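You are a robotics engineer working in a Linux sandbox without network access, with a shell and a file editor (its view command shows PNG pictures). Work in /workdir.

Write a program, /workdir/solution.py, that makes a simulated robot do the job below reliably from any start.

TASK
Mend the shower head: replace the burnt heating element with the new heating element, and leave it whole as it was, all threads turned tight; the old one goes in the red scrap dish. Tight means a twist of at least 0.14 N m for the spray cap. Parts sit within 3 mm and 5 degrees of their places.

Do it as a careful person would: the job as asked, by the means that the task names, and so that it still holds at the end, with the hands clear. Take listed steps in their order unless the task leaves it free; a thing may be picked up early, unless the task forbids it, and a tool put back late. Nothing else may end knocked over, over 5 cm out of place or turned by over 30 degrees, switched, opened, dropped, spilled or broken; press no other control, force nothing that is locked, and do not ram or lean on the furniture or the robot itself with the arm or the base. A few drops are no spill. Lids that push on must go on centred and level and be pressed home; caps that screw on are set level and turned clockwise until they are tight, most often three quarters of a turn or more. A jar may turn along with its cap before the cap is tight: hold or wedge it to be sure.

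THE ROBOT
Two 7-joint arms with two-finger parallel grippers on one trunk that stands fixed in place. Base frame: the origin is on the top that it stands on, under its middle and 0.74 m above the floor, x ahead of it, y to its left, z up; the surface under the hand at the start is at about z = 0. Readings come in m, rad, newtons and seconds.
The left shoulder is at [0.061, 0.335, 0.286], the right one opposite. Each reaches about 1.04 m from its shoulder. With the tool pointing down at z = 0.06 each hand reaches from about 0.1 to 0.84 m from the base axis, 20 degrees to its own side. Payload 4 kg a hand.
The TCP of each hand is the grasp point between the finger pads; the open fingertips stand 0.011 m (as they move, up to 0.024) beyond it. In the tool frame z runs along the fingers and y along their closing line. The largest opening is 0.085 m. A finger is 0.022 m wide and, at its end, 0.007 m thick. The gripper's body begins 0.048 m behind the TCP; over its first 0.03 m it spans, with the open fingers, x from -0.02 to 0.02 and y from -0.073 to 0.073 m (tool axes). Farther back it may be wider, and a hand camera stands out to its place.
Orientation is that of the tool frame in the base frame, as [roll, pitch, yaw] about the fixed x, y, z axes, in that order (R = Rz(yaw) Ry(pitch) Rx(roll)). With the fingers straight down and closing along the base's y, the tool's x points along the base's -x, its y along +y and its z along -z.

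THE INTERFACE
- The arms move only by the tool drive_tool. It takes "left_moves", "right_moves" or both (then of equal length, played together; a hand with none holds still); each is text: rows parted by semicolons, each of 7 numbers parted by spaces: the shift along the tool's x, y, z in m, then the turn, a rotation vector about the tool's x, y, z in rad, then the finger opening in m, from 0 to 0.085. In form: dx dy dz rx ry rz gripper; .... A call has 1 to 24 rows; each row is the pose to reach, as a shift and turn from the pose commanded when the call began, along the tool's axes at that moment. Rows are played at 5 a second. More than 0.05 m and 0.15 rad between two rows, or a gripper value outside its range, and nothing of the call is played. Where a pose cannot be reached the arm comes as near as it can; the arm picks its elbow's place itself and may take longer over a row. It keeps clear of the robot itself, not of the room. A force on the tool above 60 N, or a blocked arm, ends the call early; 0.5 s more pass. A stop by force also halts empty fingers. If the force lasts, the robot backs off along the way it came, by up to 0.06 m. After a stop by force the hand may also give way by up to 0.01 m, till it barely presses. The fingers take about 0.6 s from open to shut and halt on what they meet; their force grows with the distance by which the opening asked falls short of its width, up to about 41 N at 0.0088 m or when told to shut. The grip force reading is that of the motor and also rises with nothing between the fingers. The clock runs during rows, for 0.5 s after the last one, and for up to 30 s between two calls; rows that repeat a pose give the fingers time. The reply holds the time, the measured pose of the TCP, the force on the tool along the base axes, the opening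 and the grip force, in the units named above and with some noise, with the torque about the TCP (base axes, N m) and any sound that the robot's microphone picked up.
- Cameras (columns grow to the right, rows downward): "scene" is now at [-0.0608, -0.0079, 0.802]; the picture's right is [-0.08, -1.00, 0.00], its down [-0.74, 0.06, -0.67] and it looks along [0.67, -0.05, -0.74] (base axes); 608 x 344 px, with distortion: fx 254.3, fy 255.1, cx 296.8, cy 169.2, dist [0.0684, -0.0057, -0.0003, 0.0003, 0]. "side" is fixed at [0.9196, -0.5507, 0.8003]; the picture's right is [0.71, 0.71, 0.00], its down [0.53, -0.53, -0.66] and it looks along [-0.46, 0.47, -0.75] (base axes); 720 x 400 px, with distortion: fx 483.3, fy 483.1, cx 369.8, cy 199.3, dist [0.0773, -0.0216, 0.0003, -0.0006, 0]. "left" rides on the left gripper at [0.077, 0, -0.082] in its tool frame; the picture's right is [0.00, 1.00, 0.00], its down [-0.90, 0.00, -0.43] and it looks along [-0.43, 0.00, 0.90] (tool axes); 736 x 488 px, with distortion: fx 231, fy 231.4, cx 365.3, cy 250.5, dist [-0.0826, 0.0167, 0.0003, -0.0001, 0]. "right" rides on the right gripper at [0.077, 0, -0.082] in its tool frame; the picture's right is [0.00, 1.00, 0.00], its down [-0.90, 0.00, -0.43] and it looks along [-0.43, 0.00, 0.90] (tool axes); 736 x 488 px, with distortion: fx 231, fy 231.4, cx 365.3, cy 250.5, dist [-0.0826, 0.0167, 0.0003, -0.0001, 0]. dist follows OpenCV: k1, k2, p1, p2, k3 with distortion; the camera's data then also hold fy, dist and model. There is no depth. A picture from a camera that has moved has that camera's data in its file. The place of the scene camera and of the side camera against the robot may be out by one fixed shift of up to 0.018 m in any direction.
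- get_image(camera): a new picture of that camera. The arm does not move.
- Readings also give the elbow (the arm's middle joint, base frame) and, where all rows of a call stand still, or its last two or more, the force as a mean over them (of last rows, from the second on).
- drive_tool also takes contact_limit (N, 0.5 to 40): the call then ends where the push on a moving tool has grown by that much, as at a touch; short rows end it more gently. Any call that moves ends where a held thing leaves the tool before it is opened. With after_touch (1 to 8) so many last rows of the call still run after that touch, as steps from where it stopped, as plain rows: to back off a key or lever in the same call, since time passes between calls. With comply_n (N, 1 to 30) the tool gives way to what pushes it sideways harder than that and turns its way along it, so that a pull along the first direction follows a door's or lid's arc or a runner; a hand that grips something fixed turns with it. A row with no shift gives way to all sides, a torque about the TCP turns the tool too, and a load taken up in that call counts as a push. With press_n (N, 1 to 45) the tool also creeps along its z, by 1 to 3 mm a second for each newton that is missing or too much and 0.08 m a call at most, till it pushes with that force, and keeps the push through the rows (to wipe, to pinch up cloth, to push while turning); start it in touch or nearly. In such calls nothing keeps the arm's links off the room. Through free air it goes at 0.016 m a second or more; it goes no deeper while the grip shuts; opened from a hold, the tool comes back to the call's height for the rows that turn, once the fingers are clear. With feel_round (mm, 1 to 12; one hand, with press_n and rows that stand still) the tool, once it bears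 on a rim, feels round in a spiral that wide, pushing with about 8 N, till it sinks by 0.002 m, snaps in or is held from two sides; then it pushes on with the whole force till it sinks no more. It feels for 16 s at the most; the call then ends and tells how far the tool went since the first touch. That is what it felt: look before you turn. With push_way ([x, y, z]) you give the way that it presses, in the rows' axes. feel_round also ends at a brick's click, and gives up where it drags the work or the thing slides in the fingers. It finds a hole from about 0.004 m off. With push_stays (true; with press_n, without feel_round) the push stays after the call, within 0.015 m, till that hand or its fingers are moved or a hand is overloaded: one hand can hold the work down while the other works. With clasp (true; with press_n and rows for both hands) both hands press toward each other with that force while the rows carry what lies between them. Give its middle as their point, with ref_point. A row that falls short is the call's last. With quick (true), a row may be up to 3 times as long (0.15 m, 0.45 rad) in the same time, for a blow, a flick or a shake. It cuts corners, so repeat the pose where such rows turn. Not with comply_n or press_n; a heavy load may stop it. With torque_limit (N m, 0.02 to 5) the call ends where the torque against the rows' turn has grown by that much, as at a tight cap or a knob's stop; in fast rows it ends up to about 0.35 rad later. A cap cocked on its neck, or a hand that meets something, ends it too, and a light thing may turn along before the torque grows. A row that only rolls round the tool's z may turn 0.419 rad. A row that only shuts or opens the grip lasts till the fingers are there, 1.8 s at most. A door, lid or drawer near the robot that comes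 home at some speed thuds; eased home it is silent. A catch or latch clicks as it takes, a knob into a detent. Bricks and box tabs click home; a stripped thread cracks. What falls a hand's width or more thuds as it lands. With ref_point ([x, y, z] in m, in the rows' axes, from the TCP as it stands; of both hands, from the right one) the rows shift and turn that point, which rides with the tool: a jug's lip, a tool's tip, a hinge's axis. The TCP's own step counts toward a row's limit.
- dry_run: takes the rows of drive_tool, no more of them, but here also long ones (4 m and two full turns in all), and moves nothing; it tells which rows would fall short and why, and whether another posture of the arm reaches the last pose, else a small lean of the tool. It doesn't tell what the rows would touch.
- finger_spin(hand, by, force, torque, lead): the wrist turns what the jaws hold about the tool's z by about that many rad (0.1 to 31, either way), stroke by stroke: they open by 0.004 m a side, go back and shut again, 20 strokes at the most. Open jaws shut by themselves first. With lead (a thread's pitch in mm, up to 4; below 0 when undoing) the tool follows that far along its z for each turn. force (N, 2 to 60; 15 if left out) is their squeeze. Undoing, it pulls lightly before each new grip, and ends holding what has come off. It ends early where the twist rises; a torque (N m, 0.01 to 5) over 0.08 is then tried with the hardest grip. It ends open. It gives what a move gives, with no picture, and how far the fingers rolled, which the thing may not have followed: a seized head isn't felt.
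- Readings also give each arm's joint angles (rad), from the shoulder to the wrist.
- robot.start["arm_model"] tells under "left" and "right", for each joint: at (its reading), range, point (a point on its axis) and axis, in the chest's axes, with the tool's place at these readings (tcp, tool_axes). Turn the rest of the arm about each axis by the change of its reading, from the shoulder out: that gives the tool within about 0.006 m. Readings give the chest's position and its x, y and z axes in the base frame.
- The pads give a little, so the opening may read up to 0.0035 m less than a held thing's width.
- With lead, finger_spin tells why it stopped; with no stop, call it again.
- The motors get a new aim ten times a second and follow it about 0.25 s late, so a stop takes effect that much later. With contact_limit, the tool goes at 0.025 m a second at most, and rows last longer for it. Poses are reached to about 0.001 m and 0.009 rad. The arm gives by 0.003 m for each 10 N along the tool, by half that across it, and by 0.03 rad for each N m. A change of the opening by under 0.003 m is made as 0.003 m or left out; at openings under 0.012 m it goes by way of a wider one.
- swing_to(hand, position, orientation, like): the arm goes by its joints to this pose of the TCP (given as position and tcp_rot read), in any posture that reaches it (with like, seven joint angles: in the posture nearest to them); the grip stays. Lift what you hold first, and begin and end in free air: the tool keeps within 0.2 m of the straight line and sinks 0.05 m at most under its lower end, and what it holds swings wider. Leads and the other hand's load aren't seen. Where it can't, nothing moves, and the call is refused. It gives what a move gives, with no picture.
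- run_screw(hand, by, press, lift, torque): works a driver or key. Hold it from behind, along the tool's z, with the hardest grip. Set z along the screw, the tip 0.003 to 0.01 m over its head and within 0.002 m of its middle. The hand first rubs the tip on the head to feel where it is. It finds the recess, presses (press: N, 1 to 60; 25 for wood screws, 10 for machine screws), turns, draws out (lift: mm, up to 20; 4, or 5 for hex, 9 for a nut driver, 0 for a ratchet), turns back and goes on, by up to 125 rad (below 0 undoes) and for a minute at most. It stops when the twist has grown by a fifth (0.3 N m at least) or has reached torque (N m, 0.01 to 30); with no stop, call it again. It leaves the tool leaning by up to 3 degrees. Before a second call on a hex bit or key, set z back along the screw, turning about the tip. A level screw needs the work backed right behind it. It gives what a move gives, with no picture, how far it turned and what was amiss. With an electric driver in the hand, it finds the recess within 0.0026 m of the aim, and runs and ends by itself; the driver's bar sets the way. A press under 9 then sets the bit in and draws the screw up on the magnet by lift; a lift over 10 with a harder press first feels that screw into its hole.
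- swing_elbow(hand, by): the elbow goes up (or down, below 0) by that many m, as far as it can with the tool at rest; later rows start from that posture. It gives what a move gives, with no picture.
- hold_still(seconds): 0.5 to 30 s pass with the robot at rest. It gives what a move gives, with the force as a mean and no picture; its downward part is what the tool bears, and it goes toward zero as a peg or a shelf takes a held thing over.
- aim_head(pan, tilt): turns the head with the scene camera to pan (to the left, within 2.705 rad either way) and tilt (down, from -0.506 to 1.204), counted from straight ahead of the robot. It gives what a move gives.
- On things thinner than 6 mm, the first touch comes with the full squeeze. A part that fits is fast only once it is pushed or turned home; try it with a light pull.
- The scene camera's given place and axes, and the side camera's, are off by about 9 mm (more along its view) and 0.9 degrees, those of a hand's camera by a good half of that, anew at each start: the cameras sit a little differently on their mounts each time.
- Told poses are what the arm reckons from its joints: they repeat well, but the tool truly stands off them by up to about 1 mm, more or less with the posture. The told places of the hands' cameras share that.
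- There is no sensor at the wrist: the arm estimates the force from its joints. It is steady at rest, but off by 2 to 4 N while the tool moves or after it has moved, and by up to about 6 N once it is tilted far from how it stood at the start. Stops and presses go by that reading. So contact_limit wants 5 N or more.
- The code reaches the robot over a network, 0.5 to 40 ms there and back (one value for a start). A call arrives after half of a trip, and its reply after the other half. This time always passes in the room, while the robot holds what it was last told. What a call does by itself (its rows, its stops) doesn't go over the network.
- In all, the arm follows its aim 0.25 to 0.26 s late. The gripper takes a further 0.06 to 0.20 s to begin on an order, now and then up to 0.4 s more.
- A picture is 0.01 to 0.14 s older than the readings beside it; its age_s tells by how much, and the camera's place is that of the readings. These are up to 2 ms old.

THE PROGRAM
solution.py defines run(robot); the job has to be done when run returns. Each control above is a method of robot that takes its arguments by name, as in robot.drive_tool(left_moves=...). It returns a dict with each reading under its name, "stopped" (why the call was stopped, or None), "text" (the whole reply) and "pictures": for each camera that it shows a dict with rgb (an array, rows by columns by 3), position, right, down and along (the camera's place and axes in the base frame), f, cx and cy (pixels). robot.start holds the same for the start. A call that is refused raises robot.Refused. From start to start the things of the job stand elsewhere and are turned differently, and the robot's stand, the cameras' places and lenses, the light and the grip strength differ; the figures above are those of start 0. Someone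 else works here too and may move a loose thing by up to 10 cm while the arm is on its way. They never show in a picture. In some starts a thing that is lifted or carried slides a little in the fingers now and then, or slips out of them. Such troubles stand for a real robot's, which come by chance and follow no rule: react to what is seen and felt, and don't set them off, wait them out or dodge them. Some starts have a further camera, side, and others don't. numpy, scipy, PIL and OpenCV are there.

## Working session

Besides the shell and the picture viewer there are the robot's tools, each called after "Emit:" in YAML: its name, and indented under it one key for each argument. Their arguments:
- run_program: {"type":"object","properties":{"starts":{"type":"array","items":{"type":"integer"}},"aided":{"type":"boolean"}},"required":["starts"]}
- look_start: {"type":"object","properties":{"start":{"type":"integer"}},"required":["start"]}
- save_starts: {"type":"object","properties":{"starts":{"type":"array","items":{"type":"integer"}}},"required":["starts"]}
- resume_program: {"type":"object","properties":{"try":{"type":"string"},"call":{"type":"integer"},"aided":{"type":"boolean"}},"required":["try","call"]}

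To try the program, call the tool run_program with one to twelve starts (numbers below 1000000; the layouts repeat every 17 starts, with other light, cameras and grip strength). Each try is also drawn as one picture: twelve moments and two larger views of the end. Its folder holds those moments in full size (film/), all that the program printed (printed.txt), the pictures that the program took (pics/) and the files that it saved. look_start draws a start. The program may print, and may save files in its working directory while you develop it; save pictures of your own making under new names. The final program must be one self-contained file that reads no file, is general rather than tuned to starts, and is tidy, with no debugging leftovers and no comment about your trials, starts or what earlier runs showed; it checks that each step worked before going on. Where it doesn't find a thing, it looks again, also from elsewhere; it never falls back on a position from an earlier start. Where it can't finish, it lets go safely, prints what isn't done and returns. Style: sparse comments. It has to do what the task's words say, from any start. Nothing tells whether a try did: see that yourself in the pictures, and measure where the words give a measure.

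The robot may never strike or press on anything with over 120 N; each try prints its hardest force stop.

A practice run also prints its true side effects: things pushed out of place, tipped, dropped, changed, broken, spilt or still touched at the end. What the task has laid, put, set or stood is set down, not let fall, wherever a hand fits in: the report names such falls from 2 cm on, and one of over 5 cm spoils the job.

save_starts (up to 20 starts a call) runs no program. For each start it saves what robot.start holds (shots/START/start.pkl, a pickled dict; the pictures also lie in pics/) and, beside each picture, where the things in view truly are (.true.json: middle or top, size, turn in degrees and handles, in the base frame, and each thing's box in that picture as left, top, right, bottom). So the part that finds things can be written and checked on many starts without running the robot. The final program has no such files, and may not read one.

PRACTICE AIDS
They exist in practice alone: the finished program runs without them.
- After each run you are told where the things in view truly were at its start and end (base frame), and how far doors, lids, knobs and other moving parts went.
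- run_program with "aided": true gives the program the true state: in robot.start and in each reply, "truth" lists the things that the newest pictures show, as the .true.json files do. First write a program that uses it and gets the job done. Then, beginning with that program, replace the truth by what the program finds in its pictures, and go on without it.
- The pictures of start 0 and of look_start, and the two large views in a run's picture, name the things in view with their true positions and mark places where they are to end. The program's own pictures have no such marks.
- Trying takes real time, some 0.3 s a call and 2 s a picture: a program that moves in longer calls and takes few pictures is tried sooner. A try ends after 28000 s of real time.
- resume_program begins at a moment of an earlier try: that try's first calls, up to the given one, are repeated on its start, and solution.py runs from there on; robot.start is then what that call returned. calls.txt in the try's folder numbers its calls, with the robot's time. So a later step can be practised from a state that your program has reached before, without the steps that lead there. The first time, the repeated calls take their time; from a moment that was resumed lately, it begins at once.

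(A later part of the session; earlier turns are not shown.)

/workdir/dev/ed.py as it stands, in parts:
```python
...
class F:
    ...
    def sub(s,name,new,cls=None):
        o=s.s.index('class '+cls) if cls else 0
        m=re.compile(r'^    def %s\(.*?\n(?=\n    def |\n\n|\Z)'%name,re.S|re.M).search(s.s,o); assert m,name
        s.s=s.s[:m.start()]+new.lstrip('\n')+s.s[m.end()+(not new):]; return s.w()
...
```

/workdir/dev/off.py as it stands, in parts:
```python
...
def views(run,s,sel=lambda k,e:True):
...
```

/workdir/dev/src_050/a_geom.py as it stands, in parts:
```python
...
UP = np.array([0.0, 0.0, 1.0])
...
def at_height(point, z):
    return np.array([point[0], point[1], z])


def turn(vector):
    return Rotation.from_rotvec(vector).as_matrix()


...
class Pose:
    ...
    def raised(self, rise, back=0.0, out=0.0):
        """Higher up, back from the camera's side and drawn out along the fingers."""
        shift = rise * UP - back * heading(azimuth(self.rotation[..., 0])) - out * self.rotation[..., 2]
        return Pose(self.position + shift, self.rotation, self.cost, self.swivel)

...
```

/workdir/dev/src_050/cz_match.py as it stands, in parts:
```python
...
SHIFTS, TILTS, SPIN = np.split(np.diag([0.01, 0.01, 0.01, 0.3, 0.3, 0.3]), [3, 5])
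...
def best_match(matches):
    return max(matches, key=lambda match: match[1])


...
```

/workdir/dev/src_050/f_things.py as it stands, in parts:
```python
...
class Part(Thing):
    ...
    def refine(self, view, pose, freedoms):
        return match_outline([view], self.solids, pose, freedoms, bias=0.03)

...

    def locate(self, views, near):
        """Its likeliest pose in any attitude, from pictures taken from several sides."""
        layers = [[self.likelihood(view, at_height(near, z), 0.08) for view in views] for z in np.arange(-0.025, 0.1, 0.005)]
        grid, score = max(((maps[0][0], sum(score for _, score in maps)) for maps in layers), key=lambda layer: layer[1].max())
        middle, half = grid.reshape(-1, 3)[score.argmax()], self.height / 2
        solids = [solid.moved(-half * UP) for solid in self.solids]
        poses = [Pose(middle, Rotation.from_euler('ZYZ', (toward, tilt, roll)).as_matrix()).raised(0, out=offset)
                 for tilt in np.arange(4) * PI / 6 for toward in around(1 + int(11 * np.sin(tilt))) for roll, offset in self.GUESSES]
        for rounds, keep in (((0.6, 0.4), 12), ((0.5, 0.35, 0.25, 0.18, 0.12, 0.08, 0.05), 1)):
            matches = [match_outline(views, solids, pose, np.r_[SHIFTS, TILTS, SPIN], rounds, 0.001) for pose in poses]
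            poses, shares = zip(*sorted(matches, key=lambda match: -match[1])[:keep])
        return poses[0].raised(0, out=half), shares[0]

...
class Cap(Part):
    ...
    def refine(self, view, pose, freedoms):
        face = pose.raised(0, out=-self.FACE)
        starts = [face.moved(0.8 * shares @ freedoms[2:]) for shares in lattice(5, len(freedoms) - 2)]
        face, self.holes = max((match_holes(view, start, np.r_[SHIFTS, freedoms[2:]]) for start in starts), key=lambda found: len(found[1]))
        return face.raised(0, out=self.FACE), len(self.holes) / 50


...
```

```bash
cd /workdir/dev && cat src/a_geom.py src/b_chain.py src/c_view.py src/cz_match.py src/d_space.py
```

```text
"""Replaces the burnt heating element of a shower head with two arms."""
from contextlib import suppress
from functools import cached_property, partial
from itertools import product

import cv2
import numpy as np
from scipy import ndimage
from scipy.optimize import least_squares
from scipy.sparse.csgraph import dijkstra
from scipy.spatial.distance import cdist
from scipy.spatial.transform import Rotation

PI = np.pi
UP = np.array([0.0, 0.0, 1.0])
norm = np.linalg.norm


class Trouble(Exception):
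    """A step did not work."""


class Refusal(Trouble):
    """The robot did not take an order."""


def wrap(angle, period=2 * PI):
    return (angle + period / 2) % period - period / 2


def around(count):
    return np.arange(count) * 2 * PI / count


def heading(angle):
    return np.stack([np.cos(angle), np.sin(angle), np.zeros_like(angle, float)], -1)


def azimuth(vector):
    return np.arctan2(vector[..., 1], vector[..., 0])


def at_height(point, z):
    return np.array([point[0], point[1], z])


def turn(vector):
    return Rotation.from_rotvec(vector).as_matrix()


def turn_vector(rotation):
    return Rotation.from_matrix(rotation).as_rotvec()


def downward(yaw, lean=0.0, toward=0.0):
    """Fingers down, camera side at `yaw`, the wrist leaning to the azimuth `toward`."""
    level = np.column_stack([heading(yaw), heading(yaw - PI / 2), -UP])
    return turn(lean * heading(toward + PI / 2)) @ level


class Pose:
    def __init__(self, position, rotation, cost=0.0, swivel=None):
        self.position, self.rotation, self.cost, self.swivel = position, rotation, cost, swivel

    def raised(self, rise, back=0.0, out=0.0):
        """Higher up, back from the camera's side and drawn out along the fingers."""
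        shift = rise * UP - back * heading(azimuth(self.rotation[..., 0])) - out * self.rotation[..., 2]
        return Pose(self.position + shift, self.rotation, self.cost, self.swivel)

    def moved(self, motion):
        return Pose(self.position + motion[:3], turn(motion[3:]) @ self.rotation)

    def gap(self, other):
        return norm(self.position - other.position) + 0.04 * norm(self.rotation - other.rotation)


class Chain:
    """Kinematics of one arm, for many postures at once."""

    def __init__(self, start, side):
        model = start['arm_model'][side]
        chest, origin = np.array(start['chest axes']), np.array(start['chest position'])
        self.at, self.limits = np.array(model['at']), np.array(model['range'])
        self.points = model['point'] @ chest + origin
        self.axes = model['axis'] @ chest
        self.tcp = model['tcp'] @ chest + origin
        self.tool = turn(turn_vector((model['tool_axes'] @ chest).T))
        tcp, self.straight, points, axes = (v[0] for v in self.forward(np.zeros((1, 7))))
        self.shoulder = at_height(points[0], points[1, 2])
        self.signs = np.sign(axes.sum(1))
        self.lengths = np.diff([*points[1::2, 2], tcp[2]])
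        self.offsets = np.diff(points[[0, 2, 5], 1])

    def forward(self, joints):
        rotation, shift = np.tile(np.eye(3), (len(joints), 1, 1)), 0
        points, axes = [], []
        for point, axis, angle in zip(self.points, self.axes, (joints - self.at).T):
            points.append(rotation @ point + shift)
            axes.append(rotation @ axis)
            rotation = rotation @ turn(np.outer(angle, axis))
            shift = points[-1] - rotation @ point
        return rotation @ self.tcp + shift, rotation @ self.tool, np.stack(points, 1), np.stack(axes, 1)

    def inverse(self, position, rotation, swivel):
        """Elbow-up postures with the upper arm rolled by `swivel`; NaN where there is none."""
        (upper, fore, hand), (side, back) = self.lengths, self.offsets
        wrist = position - hand * rotation[:, :, 2] - self.shoulder
        cos, sin = np.cos(swivel), np.sin(swivel)
        rest = (wrist ** 2).sum(1) - upper ** 2 - fore ** 2 - side ** 2 - back ** 2 - 2 * side * back * cos
        bend = rest / (2 * fore * np.hypot(upper, side * sin))
        elbow = np.arccos(bend.clip(-1, 1)) + np.arctan2(side * sin, upper)
        out = fore * np.sin(elbow)
        across = side + out * sin + back * cos
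        ahead = np.sqrt(((wrist[:, :2] ** 2).sum(1) - across ** 2).clip(0))
        pitch = np.arctan2(ahead, wrist[:, 2]) - np.arctan2(out * cos - back * sin, upper + fore * np.cos(elbow))
        first = np.column_stack([azimuth(wrist) - np.arctan2(across, ahead), pitch, swivel])
        forearm = Rotation.from_euler('ZYZ', first).as_matrix() @ turn(np.outer(elbow, [0, 1, 0]))
        m = forearm.transpose(0, 2, 1) @ rotation @ self.straight.T
        last = [azimuth(m[:, :, 2]), np.arccos(m[:, 2, 2].clip(-1, 1)), np.arctan2(m[:, 2, 1], -m[:, 2, 0])]
        joints = wrap(np.column_stack([first, elbow, *last]) * self.signs)
        joints[(abs(bend) > 1) | (ahead == 0)] = np.nan
        return joints

    def rolled(self, joints, step, count):
        """The postures that the drive passes while it turns the tool about the vertical."""
        path = [joints]
        for _ in range(count):
            tcp, _, points, axes = self.forward(path[-1])
            jacobian = np.dstack([np.cross(axes, tcp[:, None] - points), axes])
            path.append(path[-1] + np.linalg.pinv(jacobian)[:, 5] * step)
        return np.concatenate(path)

    def pieces(self, a, b):
        """Cuts a joint move into nearly straight pieces, as the robot takes another way where one bows far."""
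        tcp = self.forward(np.linspace(a, b, 9))[0]
        bow = norm(tcp - np.linspace(tcp[0], tcp[-1], 9), axis=1).max()
        return np.linspace(a, b, int(np.sqrt(bow / 0.025)) + 2)[1:]

    def slack(self, joints):
        """Angle to the nearest joint limit, stretched elbow or straight wrist."""
        free = np.minimum(joints - self.limits[:, 0], self.limits[:, 1] - joints).min(1)
        return np.nan_to_num(np.min([free, 1.4 - joints[:, 1], joints[:, 3] - 0.3, joints[:, 5] - 0.2], 0), nan=-1)

    def spheres(self, joints, on_tool):
        """Centres and radii of spheres that cover the arm, from its post to the tool."""
        tcp, rotation, points, axes = self.forward(joints)
        shoulder, elbow, wrist = points[:, 1], points[:, 3], points[:, 5]
        links = [(np.broadcast_to(at_height(self.shoulder, z), tcp.shape), 0.05) for z in (0.03, 0.08, 0.13, 0.18, 0.23)]
        bulge = 0.028 * np.sign(self.offsets[0]) * axes[:, 1]
        links += [(shoulder - 0.6 * bulge, 0.05)]
        links += [(shoulder + k * (elbow - shoulder) + bulge, 0.048) for k in np.linspace(0, 0.24, 5)]
        links += [(shoulder + k * (elbow - shoulder), 0.055) for k in np.linspace(0.34, 0.87, 5)]
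        links += [(elbow + k * axes[:, 3], 0.052) for k in (-0.026, 0.026)]
        links += [(elbow + k * (wrist - elbow), 0.05) for k in (0.2, 0.4, 0.6, 0.8)]
        links += [(wrist + k * axes[:, 5], 0.043) for k in (-0.02, 0.02)]
        hand = tcp[:, None] + on_tool[:, :3] @ rotation.transpose(0, 2, 1)
        centres = np.concatenate([np.stack([c for c, _ in links], 1), hand], 1)
        return centres, np.r_[[r for _, r in links], on_tool[:, 3]]


SHOULDER, UPPER_ARM, ELBOW, HAND = 6, 11, 16, 24  # where these groups of spheres begin


def fingertip(opening):
    return np.interp(opening, [0, 0.044, 0.07, 0.085], [0.0245, 0.022, 0.017, 0.011])


def hand_spheres(opening):
    """Spheres in the tool frame; the last four are the fingers."""
    spheres = [(0, 0, z, 0.044) for z in (-0.26, -0.22, -0.18, -0.14, -0.1)]
    spheres += [(0.085, y, -0.097, 0.022) for y in (-0.04, -0.013, 0.013, 0.04)] + [(0.05, 0, -0.135, 0.03)]
    half, tip = opening / 2, fingertip(opening)
    jaw = [(0.03 + 0.56 * half, -0.06, 0.024), (0.016 + half, tip - 0.052, 0.02),
           (0.003 + half, tip - 0.028, 0.012), (0.002 + half, tip - 0.009, 0.011)]
    return np.array(spheres + [(0, side * y, z, r) for y, z, r in jaw for side in (-1, 1)])


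def gripper_solids(opening):
    """What a hand's camera sees of its own gripper, in the tool frame."""
    half, tip = opening / 2, fingertip(opening)
    sections = [box((-x, x), ys, [z]) for x, ys, z in (
        (0.011, (half, half + 0.007), tip), (0.0135, (half, half + 0.013), tip - 0.014), (0.0135, (half, half + 0.016), tip - 0.036),
        (0.019, (half + 0.002, half + 0.028), tip - 0.046), (0.02, (0, 0.04 + 0.5 * half), -0.075))]
    pieces = [np.r_[a, b] * [1, side, 1] for a, b in zip(sections, sections[1:]) for side in (-1, 1)]
    return [Solid(points) for points in pieces + [box((-0.02, 0.025), (-0.03, 0.03), (-0.058, -0.08))]]


class View:
    """A picture with the pose of its camera, and the spheres that block its sight."""

    def __init__(self, picture, spheres):
        self.rgb = picture['rgb'].astype(np.float32)
        red, green, blue = np.log(cv2.GaussianBlur(self.rgb, (0, 0), 1) + 4).transpose(2, 0, 1)
        self.warmth, self.green, self.light = red - blue, green - (red + blue) / 2, (red + green + blue) / 3
        self.red = red - green
        self.spheres, self.clear = spheres, np.ones(self.light.shape, np.float32)
        self.told = np.array(picture['position']), turn(turn_vector(np.column_stack([picture[k] for k in ('right', 'down', 'along')])))
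        self.position, self.axes = self.told
        self.focal = np.array([picture['f'], picture.get('fy', picture['f'])])
        self.centre = np.array([picture['cx'], picture['cy']])
        self.dist = np.array(picture.get('dist', [0] * 5), float)
        self.size = np.array(self.rgb.shape[1::-1])

    def mount(self, error):
        """Corrects the told pose by a shift and a turn in the camera's own axes."""
        position, axes = self.told
        self.position, self.axes = position + axes @ error[:3], axes @ turn(error[3:])
        return self

    def project(self, points):
        """Pixels of points, and whether they lie in the picture."""
        local = (points - self.position) @ self.axes
        depth = np.maximum(local[..., 2], 1e-3)
        x, y = (local[..., 0] / depth).clip(-3, 3), (local[..., 1] / depth).clip(-3, 3)
        k1, k2, p1, p2, k3 = self.dist
        r2 = x * x + y * y
        gain = 1 + r2 * (k1 + r2 * (k2 + r2 * k3)) + 2 * p1 * y + 2 * p2 * x
        pixels = np.stack([x * gain + p2 * r2, y * gain + p1 * r2], -1) * self.focal + self.centre
        inside = (depth > 0.01) & (r2 < 6) & (pixels >= 0).all(-1) & (pixels <= self.size - 1).all(-1)
        return pixels, inside

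    def on_plane(self, pixels, position, rotation):
        """Where the rays of pixels meet the x-y plane of a frame, in that frame."""
        flat = cv2.undistortPoints(((pixels - self.centre) / self.focal)[:, None], np.eye(3), self.dist)[:, 0]
        rays = np.column_stack([flat, np.ones(len(flat))]) @ self.axes.T @ rotation
        eye = (self.position - position) @ rotation
        return (eye - rays * eye[2] / np.minimum(rays[:, 2:], -1e-3))[:, :2]

    @cached_property
    def dots(self):
        """Pixels of small spots that are darker than all that is round them."""
        grey = np.log(self.rgb.mean(2) + 4)
        fine = cv2.GaussianBlur(grey, (0, 0), 0.9)
        depth = cv2.GaussianBlur(grey, (0, 0), 2.2) - fine
        lone = cv2.erode(fine, cv2.circle(np.zeros((7, 7), np.uint8), (3, 3), 3, 1)) - fine > 0.05
        rows, columns = np.argwhere((lone & (depth == cv2.dilate(depth, np.ones((5, 5)))))[1:-1, 1:-1]).T + 1
        before, after = (np.array([depth[rows, columns + k], depth[rows + k, columns]]) for k in (-1, 1))
        return np.r_[([columns, rows] + (before - after) / (before + after - 2 * depth[rows, columns] - 1e-9) / 2).T, [[0, 0]]]

    def sample(self, image, points):
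        pixels, inside = self.project(points)
        return ndimage.map_coordinates(np.asarray(image, np.float32), [pixels[..., 1], pixels[..., 0]], order=1) * inside

    def sees(self, points):
        """Whether points are in the picture and not behind an arm or its load."""
        rays = points.reshape(-1, 3) - self.position
        length = norm(rays, axis=1, keepdims=True)
        centres = self.spheres[0] - self.position
        along = rays / length @ centres.T
        hidden = (along > 0) & (along < length) & ((centres ** 2).sum(1) - along ** 2 < self.spheres[1] ** 2)
        return (self.sample(self.clear, points) > 0.99) & ~hidden.any(1).reshape(points.shape[:-1])

    def hide(self, solids, margin=1):
        for solid in solids:
            corners = solid.contour(self)[1].round().astype(np.int32)
            cv2.polylines(cv2.fillConvexPoly(self.clear, corners, 0), [corners], True, 0, 2 * margin)
        return self

    def learn_table(self, points):
        """Takes the table's warmth and brightness from points that mostly lie on it."""
        points = points[self.sample((self.warmth > 0.25) & (abs(self.green - 0.05) < 0.1), points) > 0.99]
        known = len(points) > 10
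        self.wood = np.median(self.sample(self.warmth, points)) if known else 0.45
        self.lit = np.median(self.sample(self.light, points)) if known else np.median(self.light)
        return self

    def mask(self, colour):
        warmth, green, light = self.warmth - self.wood, self.green, self.light - self.lit
        pale = (self.warmth < 0.55 * self.wood) & (abs(green) < 0.13)
        return {'red': lambda: (green < -0.2) & (warmth > 0),
                'green': lambda: (green > 0.22) & (warmth < 0),
                'white': lambda: pale & (light > -0.35) & (warmth > -0.48),
                'blue': lambda: (warmth < -0.85) & (green < 0.22),
                'orange': lambda: (warmth > 0.5) & (green > -0.2) & (self.red > 0.3),
                'black': lambda: (warmth < -0.15) & (light < -0.55),
                'wood': lambda: (self.warmth > 0.68 * self.wood) & (warmth < 0.22) & (abs(green - 0.05) < 0.1),
                'backdrop': lambda: (self.warmth > 0.68 * self.wood) | (green > 0.13)}[colour]()

    def spots(self, colour, radius, near, within):
        """How well each place at the height of `near` fits a round patch of a colour."""
        cell = max(radius / 8, 0.002)
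        grid = plane(near, within + 2 * radius, cell)
        patch = self.sample(self.mask(colour), grid)
        patch[patch > 0] *= self.sees(grid[patch > 0])
        r = norm(plane(np.zeros(3), 2 * radius, cell), axis=2) / radius
        inner, outer = r < 1, (r > 1.5) & (r < 1.9)
        score = cv2.filter2D(patch, -1, inner / inner.sum() - outer / outer.sum())
        return grid, ndimage.gaussian_filter(score, 2) * np.interp(norm(grid - near, axis=2), [0, within], [1, 0.4], right=0)

    def circles(self, channel, edges, near, within):
        """How well each place at the height of `near` fits the middle of edges (radius, contrast)."""
        grid, offsets = plane(near, within + 0.06, 0.0015), plane(np.zeros(3), 0.06, 0.0015)
        slopes = np.gradient(ndimage.gaussian_filter(self.sample(getattr(self, channel), grid), 0.7))
        slopes /= np.hypot(*slopes) + 0.02
        r = norm(offsets, axis=2) + 1e-9
        rings = sum(-np.sign(contrast) * np.exp(-((r - radius) / 0.0015) ** 2) for radius, contrast in edges)
        score = sum(cv2.filter2D(slopes[k], -1, rings * offsets[..., k] / r) for k in (0, 1)) / abs(rings).sum()
        return grid, score * (norm(grid - near, axis=2) < within)


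def plane(centre, reach, cell):
    steps = cell * np.arange(-int(reach / cell), int(reach / cell) + 1)
    return centre + np.stack(np.meshgrid(steps, steps, [0], indexing='ij'), -1)[:, :, 0]


def peaks(*maps):
    """The places at which maps of (grid, score) peak, the highest first."""
    score = np.max([score for _, score in maps], 0)
    found = (score == ndimage.maximum_filter(score, 9)) & (score > 0.08)
    return list(maps[0][0][found][np.argsort(-score[found])])


HOLE_RINGS = np.array([0.029, 0.037, 0.045])
SHIFTS, TILTS, SPIN = np.split(np.diag([0.01, 0.01, 0.01, 0.3, 0.3, 0.3]), [3, 5])


class Solid:
    """A convex piece of a thing; in `channel` it exceeds its surroundings by about `contrast`."""

    def __init__(self, points, channel=None, contrast=0.0, flat=False):
        self.points, self.channel, self.contrast, self.flat = np.array(points), channel, contrast, flat

    def moved(self, position, rotation=np.eye(3), shown=True):
        return Solid(position + self.points @ rotation.T, self.channel if shown else None, self.contrast, self.flat and shown)

    def contour(self, view):
        """Corners of its outline in space and in the picture, with the sides that start there."""
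        pixels = view.project(self.points)[0]
        order = cv2.convexHull(pixels.astype(np.float32), returnPoints=False)[:, 0]
        return self.points[order], pixels[order], pixels[np.roll(order, -1)] - pixels[order]

    def covers(self, view, pixels, margin):
        _, corners, sides = self.contour(view)
        normals = sides[:, ::-1] * [1, -1] / (norm(sides, axis=1, keepdims=True) + 1e-9)
        return (pixels @ normals.T - (corners * normals).sum(1)).max(-1) < margin * (len(corners) > 2)


def cylinder(radius, *heights):
    return np.concatenate([radius * heading(around(48)) + z * UP for z in heights])


def box(xs, ys, zs):
    return np.array(list(product(xs, ys, zs)))


def visible_edges(view, solids):
    """Points along the outlines that show, their normals in the picture, and their solids."""
    found = []
    depth = [norm(solid.points.mean(0) - view.position) for solid in solids]
    for solid, own in zip(solids, depth):
        if solid.channel:
            corners, _, sides = solid.contour(view)
            lengths = norm(sides, axis=1) + 1e-9
            along = np.linspace(0, lengths.sum(), int(min(lengths.sum() / 2, 90)) + 2)[1:-1]
            share, side = np.modf(np.interp(along, np.r_[0, lengths.cumsum()], np.arange(len(sides) + 1)))
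            side = side.astype(int)
            points = corners[side] + share[:, None] * (np.roll(corners, -1, 0) - corners)[side]
            pixels, shown = view.project(points)[0], view.sees(points)
            for other, distance in zip(solids, depth):
                if other is not solid and not other.flat and (distance < own or other.channel == solid.channel):
                    shown &= ~other.covers(view, pixels, 1)
            found.append((points[shown], (sides[:, ::-1] * [1, -1] / lengths[:, None])[side[shown]], solid))
    return found


def edge_marks(view, points, normals, solid, reach):
    """For each quarter pixel across an outline, how clearly an edge of the right kind lies there."""
    pixels = view.project(points)[0][:, None] + normals[:, None] * np.arange(-reach - 5, reach + 6)[:, None] / 4
    profile = ndimage.map_coordinates(getattr(view, solid.channel), [pixels[..., 1], pixels[..., 0]], order=1, mode='nearest')
    step = (ndimage.gaussian_filter1d(profile[:, :-10] - profile[:, 10:], 2)[..., None] / solid.contrast).max(2)
    return (step == ndimage.maximum_filter1d(step, 9)) * np.tanh((step - 0.2).clip(0))


def edge_rates(view, points, normals, pose, freedoms):
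    """How many quarter pixels each freedom moves each point across the outline."""
    nudged = points + 0.01 * (freedoms[:, None, :3] + np.cross(freedoms[:, None, 3:], points - pose.position))
    return 400 * ((view.project(nudged)[0] - view.project(points)[0]) * normals).sum(2)


def lattice(count, dimensions):
    return np.array(list(product(np.linspace(-1, 1, count), repeat=dimensions)))


def match_outline(views, solids, pose, freedoms, rounds=(1, 0.5, 0.2, 0.08), bias=0.01):
    """The pose at which the outline best meets the pictures' edges, and the share that does.

    Each row of `freedoms` is the largest shift and turn to try.
    """
    count = 13 if len(freedoms) <= 3 else 3
    steps, total, share = lattice(count, len(freedoms)), 0, 0
    for scale in rounds:
        placed = [solid.moved(pose.position, pose.rotation) for solid in solids]
        edges = [(view, *edge) for view in views for edge in visible_edges(view, placed) if len(edge[0])]
        if sum(len(edge[1]) for edge in edges) < 12:
            return pose, 0
        rates = scale * np.hstack([edge_rates(*edge[:3], pose, freedoms) for edge in edges])
        reach, blur = int(abs(rates).sum(0).max()) + 12, max(3.5, 0.72 * norm(rates, axis=0).max() / (count - 1))
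        marks = np.concatenate([edge_marks(*edge, reach) for edge in edges])
        marks = (2.5 * blur * ndimage.gaussian_filter1d(marks, blur)).clip(0, 1)
        shares = marks[np.arange(len(marks)), (steps @ rates + reach + 0.5).astype(int)].sum(1) / (len(marks) + 10)
        best = (shares - bias * norm(total + scale * steps, axis=1) ** 2).argmax()
        total, share = total + scale * steps[best], shares[best]
        pose = pose.moved(scale * steps[best] @ freedoms)
    return pose, share


def match_any_yaw(view, solids, place, yaws, freedoms):
    return best_match(match_outline([view], solids, Pose(place, turn(yaw * UP)), freedoms) for yaw in yaws)


def best_match(matches):
    return max(matches, key=lambda match: match[1])


def hole_radii(view, dots, face):
    return norm(view.on_plane(dots, face.position, face.rotation), axis=1)


def nearest_rings(radii):
    return HOLE_RINGS[abs(radii[:, None] - HOLE_RINGS).argmin(1)]


def ring_misses(view, dots, face):
    """How far dots lie from the nearest ring of holes in the cap's face."""
    radii = hole_radii(view, dots, face)
    return radii - nearest_rings(radii)


def match_holes(view, face, freedoms):
    """The pose of the cap's face, from a rough one, and the dots that are its holes."""
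    radii = norm(plane(np.zeros(3), 0.05, 0.001), axis=2) - HOLE_RINGS[1]
    pattern = np.cos(2 * PI * radii / 0.008) * (abs(radii) < 0.012)
    votes = []
    for z in np.arange(-3, 4) * 0.005:
        flat = view.on_plane(view.dots, face.position + z * face.rotation[:, 2], face.rotation)
        _, most, _, (y, x) = cv2.minMaxLoc(cv2.filter2D(np.histogram2d(*1000 * flat.T, np.arange(-180.5, 181))[0], -1, pattern))
        votes.append((most, (x - 180) / 1000, (y - 180) / 1000, z))
    face = Pose(face.position + face.rotation @ max(votes)[1:], face.rotation)
    for tolerance in (0.0025, 0.002, 0.001):
        holes = view.dots[abs(ring_misses(view, view.dots, face)) < tolerance]
        if len(holes) > 12:
            fit = least_squares(lambda x: 1000 * ring_misses(view, holes, face.moved(x @ freedoms)),
                                np.zeros(len(freedoms)), loss='soft_l1', f_scale=0.2)
            face = face.moved(fit.x @ freedoms)
    misses = abs(ring_misses(view, view.dots, face))
    likely = (misses < 0.0008).sum() > 0.7 * (misses < 0.004).sum() and (view.position - face.position) @ face.rotation[:, 2] > 0.06
    return face, view.dots[(misses < 0.0008) & likely]


class Space:
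    """The room round the robot. What no camera has looked through counts as taken."""

    CELL, ORIGIN, SHAPE = 0.015, np.array([-0.6, -1.2, 0.0]), (122, 161, 44)
    CEILING, OVERHANG, LOW = 0.48, 0.38, 0.045

    def __init__(self):
        self.grid = self.ORIGIN + self.CELL * np.moveaxis(np.indices(self.SHAPE), 0, -1)
        self.ground = self.grid[:, :, 0]
        self.taken = self.grid[..., 2] <= self.CEILING
        self.wood, self.plain = np.zeros((2, *self.SHAPE[:2]))
        self.things = []
        self.refresh()

    def refresh(self):
        level = int(self.OVERHANG / self.CELL)
        self.taken[..., level:] = np.logical_and.accumulate(self.taken[..., level:], 2)
        labels, _ = ndimage.label(self.taken)
        self.taken &= np.isin(labels, labels[..., :3]) | large_parts(self.taken, 400)
        self.field = self.CELL * (ndimage.distance_transform_edt(~self.taken) - ndimage.distance_transform_edt(self.taken))

    def carve(self, view, doubt, shower):
        """Frees what lies in front of table, floor, flat things and shower, less `doubt` pixels."""
        backdrop = view.mask('backdrop').astype(np.uint8)
        outline = [at_height(shower, z) + r * heading(around(16)) for r, z in ((0.135, 0.02), (0.075, 0.11))]
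        pixels, inside = view.project(np.concatenate(outline))
        if inside.any():
            cv2.fillConvexPoly(backdrop, cv2.convexHull(pixels[inside].astype(np.int32)), 1)
        backdrop = large_parts(cv2.morphologyEx(backdrop, cv2.MORPH_CLOSE, np.ones((3, 3))), 2500)
        backdrop = cv2.distanceTransform(backdrop.astype(np.uint8), cv2.DIST_L2, 3) > doubt
        self.taken[self.taken] = view.sample(backdrop, self.grid[self.taken]) < 0.5
        # The table's grain runs one way, while the floor is speckled.
        speckle = view.sample(cv2.blur(np.sqrt(abs(cv2.cornerMinEigenVal(view.light, 5))), (5, 5)), self.ground)
        wood = view.sample(view.mask('wood'), self.ground) > 0.99
        if wood.any():
            self.wood += wood
            self.plain += wood & (speckle < np.sqrt(np.percentile(speckle[wood], [10, 80]).prod()).clip(0.011, 0.016))

    def table(self):
        """For each ground cell, the distances to the table's edge and to whatever lies on it."""
        plain = ndimage.binary_opening(self.plain > 0.55 * self.wood, iterations=2)
        labels, _ = ndimage.label(plain)
        near = np.min([norm(self.ground - at_height(t.position, 0), axis=2) for t in self.things], 0) < 0.2
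        cells = np.argwhere(plain & np.isin(labels, labels[near]) & large_parts(plain, 100))
        top = np.zeros(plain.shape, np.uint8)
        if len(cells):
            cv2.fillConvexPoly(top, cv2.convexHull(cells[:, ::-1].astype(np.int32)), 1)
        return [self.CELL * ndimage.distance_transform_edt(m) for m in (top, self.wood > 0)]

    def distance(self, points, touch):
        cells = np.moveaxis((points - self.ORIGIN) / self.CELL, -1, 0)
        gap = ndimage.map_coordinates(self.field, cells, order=1, mode='nearest')
        if not touch:
            gap = np.minimum(gap, points[..., 2])
        for thing in self.things:
            if thing not in touch:
                for top, radius in thing.pillars():
                    aside, above = norm(points[..., :2] - top[:2], axis=-1) - radius, points[..., 2] - top[2]
                    gap = np.minimum(gap, np.hypot(aside.clip(0), above.clip(0)) + np.maximum(aside, above).clip(None, 0))
        return gap


def large_parts(mask, least):
    labels, _ = ndimage.label(mask)
    return (np.bincount(labels.ravel()) >= least)[labels] & (labels > 0)
```

```bash
cd /workdir/dev && cat dbg.py | head -120; cat off.py; cat t42.py; ls /workdir | head -20; ls /workdir/runs 2>/dev/null | tail -3
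```

```text
# ---- development harness ----
import pickle as _pk, time as _tm, traceback as _tb, gzip as _gz
np.set_printoptions(precision=4, suppress=True, linewidth=200)
_LOG = []
_NOTES = []
_call = Rig.call
_T = [_tm.process_time()]
_BASE = [0]
def _who():
    return [f.name for f in _tb.extract_stack()[:-2] if 'solution' in f.filename and f.name not in ('run', 'attempt', 'drive', '<module>', '<lambda>') and f.name[0] != '_']
def _note(*a):
    _NOTES.append((len(_LOG), *a))
def _logged(self, control, **a):
    cpu = _tm.process_time() - _T[0]
    try:
        r = _call(self, control, **a)
    except Refusal as e:
        print('REFUSED', control, str(e)[:100]); raise
    _T[0] = _tm.process_time()
    who = _who()
    e = dict(self.reading); e.update(control=control, args=a, who=who, cpu=cpu, pictures=r.get('pictures'), mounts=[x.mount.copy() for x in self.arms])
    e.pop('arm_model', None)
    _LOG.append(e)
    for l in r['text'].split('\n'):
        if l and control != 'get_image' and not l.startswith(('left_', 'right_', 'chest', 'head pan', 'time_s')) and not any(w in l for w in _QUIET):
            print('   >', len(_LOG), '/'.join(who[-3:]), l[:140])
    return r
_QUIET = ['joints allow', 'changed by as much', 'heard: pop', 'heard: snap', 'tool went since', 'sank and bears', 'stops so far']
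Rig.call = _logged
class _P(_pk.Pickler):
    def persistent_id(s, o):
        if isinstance(o, type) and globals().get(o.__name__) is o and o.__module__ == Job.__module__: return o.__name__
        if o is s.job.rig.robot: return 'robot'
        if o is s.job.space.grid or o is s.job.space.field: return 'big'
        if isinstance(o, dict) and ('rgb' in o): return 'big'
class _U(_pk.Unpickler):
    def persistent_load(s, n): return s.robot if n == 'robot' else None if n == 'big' else globals()[n]
def _load(robot, t, k):
    u = _U(_gz.open('/workdir/runs/%s/cp%d.pkl' % (t, k))); u.robot = robot; job = u.load()
    job.space.grid = Space().grid; job.space.refresh()
    return job
_attempt = Job.attempt
_STEPS = []
_SAVE = True
_DONE = [0]
def _checkpoint(self, step):
    if _SAVE:
        with _gz.open('cp%d.pkl' % _DONE[0], 'wb', 1) as f:
            p = _P(f); p.job = self; p.dump(self)
    _STEPS.append((_DONE[0], len(_LOG) + _BASE[0]))
    if _DONE[0] == _STOP: raise SystemExit
    _DONE[0] += 1
    return _attempt(self, step)
Job.attempt = _checkpoint
def _tinit(self, *a):
    Exception.__init__(self, *a)
    if type(self) is Trouble: print('  T@%d' % len(_LOG), '/'.join(_who()[-5:]))
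Trouble.__init__ = _tinit
def _spy(cls, name, what):
    f = getattr(cls, name)
    def _g(self, *a, **k):
        r = f(self, *a, **k); _note(name, getattr(self, 'name', ''), *what(self, r)); return r
    setattr(cls, name, _g)
for _c in (Thing, Cap, Body): _spy(_c, 'sight', lambda s, r: (r[0].position, azimuth(r[0].rotation[:, 0]), r[1], getattr(s, 'proud', 0)))
_spy(Part, 'refine', lambda s, r: (r[1],))
_spy(Part, 'track', lambda s, r: (s.grasp.position, s.grasp.rotation[0, 2], ''))
_RESUME = _STOP = _STAGE = None
_run = run
def run(robot):
    try:
        if _RESUME:
            job = _load(robot, *_RESUME); job.rig.reading.update(robot.start); _DONE[0] = _RESUME[1]
            _BASE[0] = dict(eval(open('/workdir/runs/%s/steps.txt' % _RESUME[0]).read()))[_RESUME[1]]
            if _STAGE: _STAGE(job)
            for name, step in job.steps()[_RESUME[1]:]:
                if job.attempt(step): print('GAVE UP', name); job.let_go(); break
        else: _run(robot)
    except SystemExit: pass
    except Exception as e:
        print('FAIL', repr(e), '/'.join('%s:%d' % (f.name, f.lineno) for f in _tb.extract_tb(e.__traceback__)[4:]))
    finally:
        _pk.dump((dict(robot.start), _LOG), open('log.pkl', 'wb')); _pk.dump(_NOTES, open('notes.pkl', 'wb'))
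        open('steps.txt', 'w').write(str(_STEPS))
        print('cpu %.0f' % sum(e['cpu'] for e in _LOG))

for _c in (Part, Cap): _spy(_c, 'locate', lambda s, r: (r[0].position, r[0].rotation, r[1], print('  locate', len(_LOG), s.name, r[0].position, r[0].rotation[:, 2], round(float(r[1]), 2))))

def _lost(name):
    def _f(job):
        part, arm = getattr(job, name), job.main
        if part in job.body.parts: job.body.parts.remove(part); job.space.things.append(part)
        part.askew = True; part.stand(at_height(arm.position, 0), part.yaw); arm.last = part; arm.opening = 0
        _attempt(job, job.recover)
    return _f

def _lay(*names, tilt=PI / 2):
    def _f(job):
        for name in names:
            part, arm = getattr(job, name), job.main
            job.take(arm, part, [0.8, -0.8])
            job.set_down(arm, [(place + part.radius * UP, part.yaw + a, cost, lean) for (place, cost), a, lean in
                               product(job.free_places(part, (0.3, 0.6), 0.04), around(6), (tilt, -tilt))])
            print('laid', len(_LOG), part.position, part.rotation[:, 2])
            part.askew = True; part.stand(at_height(part.position + [0.04, 0.03, 0], 0), part.yaw)
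            _attempt(job, job.recover)
            print('recovered', len(_LOG), part.position, part.askew)
    return _f
Thing.askew=False;Arm.last=None

def _old(job):

    arm, part = job.main, job.disc
    for place in (job.dish.position + job.dish.rotation @ [-0.06, 0, 0.025], job.body.position + job.body.rotation @ [0, 0.03, 0.065]):
        job.take(arm, part)
        job.set_down(arm, [(place, a, 0) for a in around(12)]) if False else None
        pose = arm.choose([part.tool_pose(place, a) for a in around(12)], touch=job.contacts(part))
        arm.go(pose.raised(0.04)); job.lower(arm, pose)
        part.askew = True
from util import *
exec(compile(src()+open('dbg.py').read(),'solution','exec'))
def replay(t,n=9999):
    J=Job(_Replay(None,f'/workdir/runs/{t}/log.pkl',n))
    try: J.run()
    except Exception as e: print('end',repr(e))
    return J
def mapimg(J):
    sp=J.space;edge,bare=sp.table();h=(sp.taken*sp.grid[...,2]).max(2)
    a=np.dstack([h/.48*255,(edge>0)*100+(np.minimum(edge,bare)>0)*80,sp.taken[...,12]*255])
    for p in [t.position for t in sp.things]+[x.chain.shoulder for x in J.rig.arms]: i,j=((p-sp.ORIGIN)/sp.CELL).round().astype(int)[:2];a[i-1:i+2,j-1:j+2]=255
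    return a[::-1,::-1][5:105,20:140]
def views(run,s,sel=lambda k,e:True):
    S,L=log(run,s);out=[]
    if 'scene' not in S['pictures'] or 'arm_model' not in S: S=next(x for x in (pickle.load(open(f,'rb'))[0] for f in sorted(glob.glob(f'/workdir/runs/*_start{s}/log.pkl'))) if 'scene' in x['pictures'] and 'arm_model' in x)
    class FR: start=S
    rig=Rig(FR)
    for k,e in enumerate(L,1):
        if e['pictures'] and sel(k,e):
            rig.reading.update(e);rig.call=lambda *a,**b:e
            for a,m in zip(rig.arms,e['mounts']): a.mount=m
            v=rig.look(list(e['pictures'])[0]);v.e=e;v.k=k;out.append(v)
    return out
def rect(v,c,reach,cell):
    g=plane(np.array(c,float),reach,cell)
    return np.dstack([v.sample(v.rgb[...,i],g) for i in range(3)])[::-1,::-1].copy()
class _NoRobot:
    Refused=KeyError
    def __getattr__(s,n): raise StopIteration(n)
def cp(t,k): return _load(_NoRobot(),t,k)
from off import *
import sys
out=[]
for d in sorted(glob.glob('/workdir/runs/*/log.pkl')):
    n=d.split('/')[3]
    if int(n[:3]) not in map(int,sys.argv[1:]): continue
    S,L=pickle.load(open(d,'rb'));C={s:Chain(S,s) for s in('left','right')}
    for k,e in enumerate(L,1):
        if e['control']=='swing_to':
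            h=e['args']['hand'];q=np.array([e[h+'_joint angles'],e['args']['like']]);c,_=C[h].spheres(q,hand_spheres(.05));g=norm(c[0]-c[1],axis=1)
            out.append((round(g.max(),3),n[9:],k,int(g.argmax()),e['who'][-4],str(q.round(1).tolist())))
out.sort(reverse=True);print(np.percentile([o[0] for o in out],[50,90,99]))
for o in out[:8]: print(*o)
__pycache__
dev
pics
runs
shots
solution.py
start0
v
050_start163
050_start164
050_start165
```

```bash
cd /workdir/dev && cat t37.py; cat util.py | head -40; cat ed.py; grep -E "locate|Trouble|T@" ../runs/050_start164/printed.txt | cut -c1-150 | head -20; cat ../runs/050_start164/steps.txt; df -h /workdir | tail -1
```

```text
from off import *
J=cp('048_start140',4);A=J.main;C=J.new
S,L=log(48,140);J.rig.reading.update(L[124])
N=[n for n in pickle.load(open('/workdir/runs/048_start140/notes.pkl','rb')) if n[1]=='locate']
C.position,C.rotation=N[2][3],N[2][4];C.askew=True
for k in range(76,100):
    e=L[k-1];print(k,e['who'][-3:],np.round(e['right_position'],3),[(t['centre'],t.get('tilt')) for t in e['truth'] if t['name'][:3]=='new']) if k<88 or k>96 else 0
g=C.grasps(np.arange(-4,5)*PI/8);g=[p for p in g if p.rotation[2,2]<-.3]
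for p in g:
    j=np.array([A.posture(p.raised(*sh)) for sh in ((0,0),(.04,.03))]);print(p.position,p.rotation[:,2],round(p.cost,1),A.chain.slack(j).round(2),A.clearance(j,touch=J.contacts(C)).round(3))
sp=J.space
c=((C.position-sp.ORIGIN)/sp.CELL).round().astype(int)
print(((sp.taken*(sp.grid[...,2]+.01)).max(2)*100).round().astype(int)[c[0]-8:c[0]+9:2,c[1]-8:c[1]+9:2])
import json,glob,pickle,numpy as np,cv2
from PIL import Image
np.set_printoptions(precision=4,suppress=True,linewidth=200)
def tru(s):
    T={}
    for f in glob.glob(f'/workdir/shots/{s}/pics/*.true.json'):
        for t in json.load(open(f))['things']: T[t['name']]=t
    return T
def start(s): return pickle.load(open(f'/workdir/shots/{s}/start.pkl','rb'))
def mont(ims,cols,out='/workdir/v/a.png',sc=1):
    ims=[Image.open(f).convert('RGB') if isinstance(f,str) else Image.fromarray(np.clip(f,0,255).astype(np.uint8)).convert('RGB') for f in ims]
    w=max(i.width for i in ims);h=max(i.height for i in ims)
    M=Image.new('RGB',(w*cols,h*((len(ims)+cols-1)//cols)))
    for k,i in enumerate(ims): M.paste(i,((k%cols)*w,(k//cols)*h))
    if sc!=1: M=M.resize((int(M.width*sc),int(M.height*sc)),Image.LANCZOS)
    M.save(out)
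def shots(run,pat='shot_*'):
    d=glob.glob(f'/workdir/runs/{run:03d}_*')[0]
    return [pickle.load(open(f,'rb')) for f in sorted(glob.glob(f'{d}/{pat}.pkl'))]
def P(o): return list(o['pictures'].values())[0]
def log(run,s):
    return pickle.load(open(f'/workdir/runs/{run:03d}_start{s}/log.pkl','rb'))
def src(pat='*'):
    return ''.join(open(f).read() for f in sorted(glob.glob(f'/workdir/dev/src/{pat}_*.py')))
import re
class F:
    def __init__(s,n):
        import glob
        s.f=glob.glob('/workdir/dev/src/%s_*.py'%n)[0]; s.s=open(s.f).read()
    def rep(s,a,b):
        assert a in s.s,a
        s.s=s.s.replace(a,b); return s.w()
    def sub(s,name,new,cls=None):
        o=s.s.index('class '+cls) if cls else 0
        m=re.compile(r'^    def %s\(.*?\n(?=\n    def |\n\n|\Z)'%name,re.S|re.M).search(s.s,o); assert m,name
        s.s=s.s[:m.start()]+new.lstrip('\n')+s.s[m.end()+(not new):]; return s.w()
    def w(s): open(s.f,'w').write(s.s); return s
  T@135 park/set_down/go/swing/order
Trouble: the spray cap slipped out.
  locate 147 spray cap [ 0.5151 -0.0922  0.049 ] [ 0.5922 -0.5803  0.5591] 1.6
  T@148 recover/take/approach/choose
Trouble: the right hand has no room to get there.
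  locate 160 spray cap [ 0.5551 -0.132   0.1153] [-0.5353  0.5216  0.6644] 0.76
  T@161 recover/take/approach/choose
Trouble: the right hand has no room to get there.
  locate 173 spray cap [ 0.5149 -0.0925  0.0488] [ 0.593  -0.578   0.5606] 1.62
  T@174 recover/take/approach/choose
Trouble: the right hand has no room to get there.
  locate 186 spray cap [ 0.5553 -0.1318  0.1154] [-0.5318  0.5237  0.6655] 0.68
  T@187 recover/take/approach/choose
Trouble: the right hand has no room to get there.
  locate 199 spray cap [ 0.5148 -0.0922  0.0488] [ 0.593  -0.5782  0.5605] 1.62
  T@200 recover/take/approach/choose
Trouble: the right hand has no room to get there.
  locate 212 spray cap [ 0.5552 -0.1321  0.1154] [-0.5343  0.5216  0.6652] 0.74
  T@213 let_go/recover/take/approach/choose
[(0, 0), (1, 12), (2, 46), (3, 62), (4, 79), (5, 101)]/dev/vda        252G   13G   69G  16% /
```

```bash
cd /workdir/dev && grep -l "locate.*spray cap" ../runs/*/printed.txt | while read f; do echo $f $(grep -m1 "locate.*spray cap" $f | cut -c1-110); done | tail -12
cat > t43.py <<'E'
from off import *
import time,sys
def loc(self,views,near,wides):
    pose,s0=best_match(self.refine(view, Pose(at_height(near, z), turn(self.yaw * UP)), np.r_[SHIFTS[:2], wide * TILTS])
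                             for view, z, wide in product(views, np.arange(0.01, 0.11, 0.03), wides))
    return best_match(self.refine(view, pose, np.r_[SHIFTS[:2], TILTS / 3]) for view in views)
for k in (147,160,186,212):
    V=views(50,164,lambda j,e:k-9<j<=k)[-3:]
    e=V[-1].e;R=Rotation.from_euler('xyz',e['right_tcp_rot']).as_matrix();near=np.array(e['right_position'])+R@[.06,-.09,.06]
    for w in ((1,2.3),(1,2.3,3.7)):
        t=time.time();p,s=loc(Cap(),V,near,w);print(k,[v.k for v in V],near.round(2),w,p.position,p.rotation[:,2],s,round(time.time()-t))
E
python t43.py
```

```text
../runs/039_start129/printed.txt locate 10 spray cap [ 0.3416 -0.2747 0.0605] [0.0034 0.0016 1. ] 2.16
../runs/040_start117/printed.txt locate 11 spray cap [ 0.4264 -0.0784 0.1939] [-0.4636 -0.5753 0.6738] 14.16
../runs/041_start117/printed.txt locate 10 spray cap [ 0.3476 -0.1182 0.0143] [-0.078 -0.2254 0.9711] 2.16
../runs/047_start123/printed.txt locate 10 spray cap [ 0.5554 -0.2845 0.0561] [ 0.0018 -0.0038 1. ] 2.02
../runs/049_start154/printed.txt locate 313 spray cap [ 0.0987 0.1151 -0.0005] [-0.0024 -0.0047 1. ] 2.0
../runs/050_start164/printed.txt locate 147 spray cap [ 0.5151 -0.0922 0.049 ] [ 0.5922 -0.5803 0.5591] 1.6
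../runs/050_start165/printed.txt locate 144 spray cap [ 0.48 -0.0584 0.06 ] [0.0028 0.0007 1. ] 1.86
147 [141, 144, 147] [ 0.48 -0.06  0.07] (1, 2.3) [ 0.5151 -0.0922  0.049 ] [ 0.5922 -0.5803  0.5591] 1.6 22
147 [141, 144, 147] [ 0.48 -0.06  0.07] (1, 2.3, 3.7) [ 0.5151 -0.0922  0.049 ] [ 0.5922 -0.5803  0.5591] 1.6 34
160 [156, 158, 160] [ 0.48 -0.06  0.12] (1, 2.3) [ 0.5149 -0.0924  0.0488] [ 0.5918 -0.5804  0.5594] 1.54 23
160 [156, 158, 160] [ 0.48 -0.06  0.12] (1, 2.3, 3.7) [ 0.5149 -0.0924  0.0488] [ 0.5918 -0.5804  0.5594] 1.54 33
186 [182, 184, 186] [ 0.48 -0.06  0.12] (1, 2.3) [ 0.5149 -0.0924  0.0487] [ 0.5928 -0.5794  0.5594] 1.5 25
186 [182, 184, 186] [ 0.48 -0.06  0.12] (1, 2.3, 3.7) [ 0.5149 -0.0924  0.0487] [ 0.5928 -0.5794  0.5594] 1.5 37
212 [208, 210, 212] [ 0.48 -0.06  0.12] (1, 2.3) [ 0.5169 -0.0947  0.119 ] [ 0.5921 -0.58    0.5595] 0.74 24
212 [208, 210, 212] [ 0.48 -0.06  0.12] (1, 2.3, 3.7) [ 0.5169 -0.0947  0.119 ] [ 0.5921 -0.58    0.5595] 0.74 38
```

```bash
cd /workdir/dev && python - <<'E'
from ed import *
f=F('f')
f.sub('locate','''
    def locate(self, views, near):
        level = turn(self.yaw * UP)
        pose, share = Pose(near, level), 0
        for wide in (1, 2.3, 3.5, 1.7):
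            centre = pose.raised(0, out=-self.FACE).position
            matches = [self.refine(view, Pose(at_height(centre, z), level), np.r_[SHIFTS[:2], wide * TILTS])
                       for view, z in product(views, np.arange(0.01, 0.11, 0.03))]
            pose, share = best_match([(pose, share), *matches])
        return best_match(self.refine(view, pose, np.r_[SHIFTS[:2], TILTS / 3]) for view in views)
''','Cap')
E
cat > t43.py <<'E'
from off import *
import time,sys
from multiprocessing import Pool
def f(a):
    r,s,k=a
    V=views(r,s,lambda j,e:k-9<j<=k)[-3:]
    N=[n for n in pickle.load(open('/workdir/runs/%03d_start%d/notes.pkl'%(r,s),'rb')) if n[1]=='locate' and n[0]==k]
    near=np.array([.48,-.058,0]) if s==164 else N[0][3]+[.03,-.02,0]
    t=time.time();p,sh=Cap().locate(V,near);return a,p.position,p.rotation[:,2],sh,round(time.time()-t)
cv2.setNumThreads(1)
with Pool(4) as P_:
  for o in P_.map(f,[(50,164,k) for k in (147,160,186,212)]+[(50,165,144),(49,154,313),(47,123,10),(41,117,10)]): print(*o)
E
nproc; python t43.py | grep -v locate
```

```text
2
(50, 164, 147) [ 0.5151 -0.0922  0.049 ] [ 0.5922 -0.5803  0.5591] 1.6 102
(50, 164, 160) [ 0.5149 -0.0924  0.0488] [ 0.5918 -0.5804  0.5594] 1.54 103
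(50, 164, 186) [ 0.5149 -0.0924  0.0487] [ 0.5928 -0.5794  0.5594] 1.5 99
(50, 164, 212) [ 0.5149 -0.0926  0.0487] [ 0.5926 -0.5794  0.5596] 1.54 102
(50, 165, 144) [ 0.48   -0.0584  0.06  ] [0.0028 0.0007 1.    ] 1.86 122
(49, 154, 313) [ 0.0987  0.1151 -0.0005] [-0.0024 -0.0047  1.    ] 2.0 118
(47, 123, 10) [ 0.5554 -0.2845  0.0561] [ 0.0018 -0.0038  1.    ] 2.02 115
(41, 117, 10) [ 0.3476 -0.1182  0.0143] [-0.078  -0.2254  0.9711] 2.16 118
```

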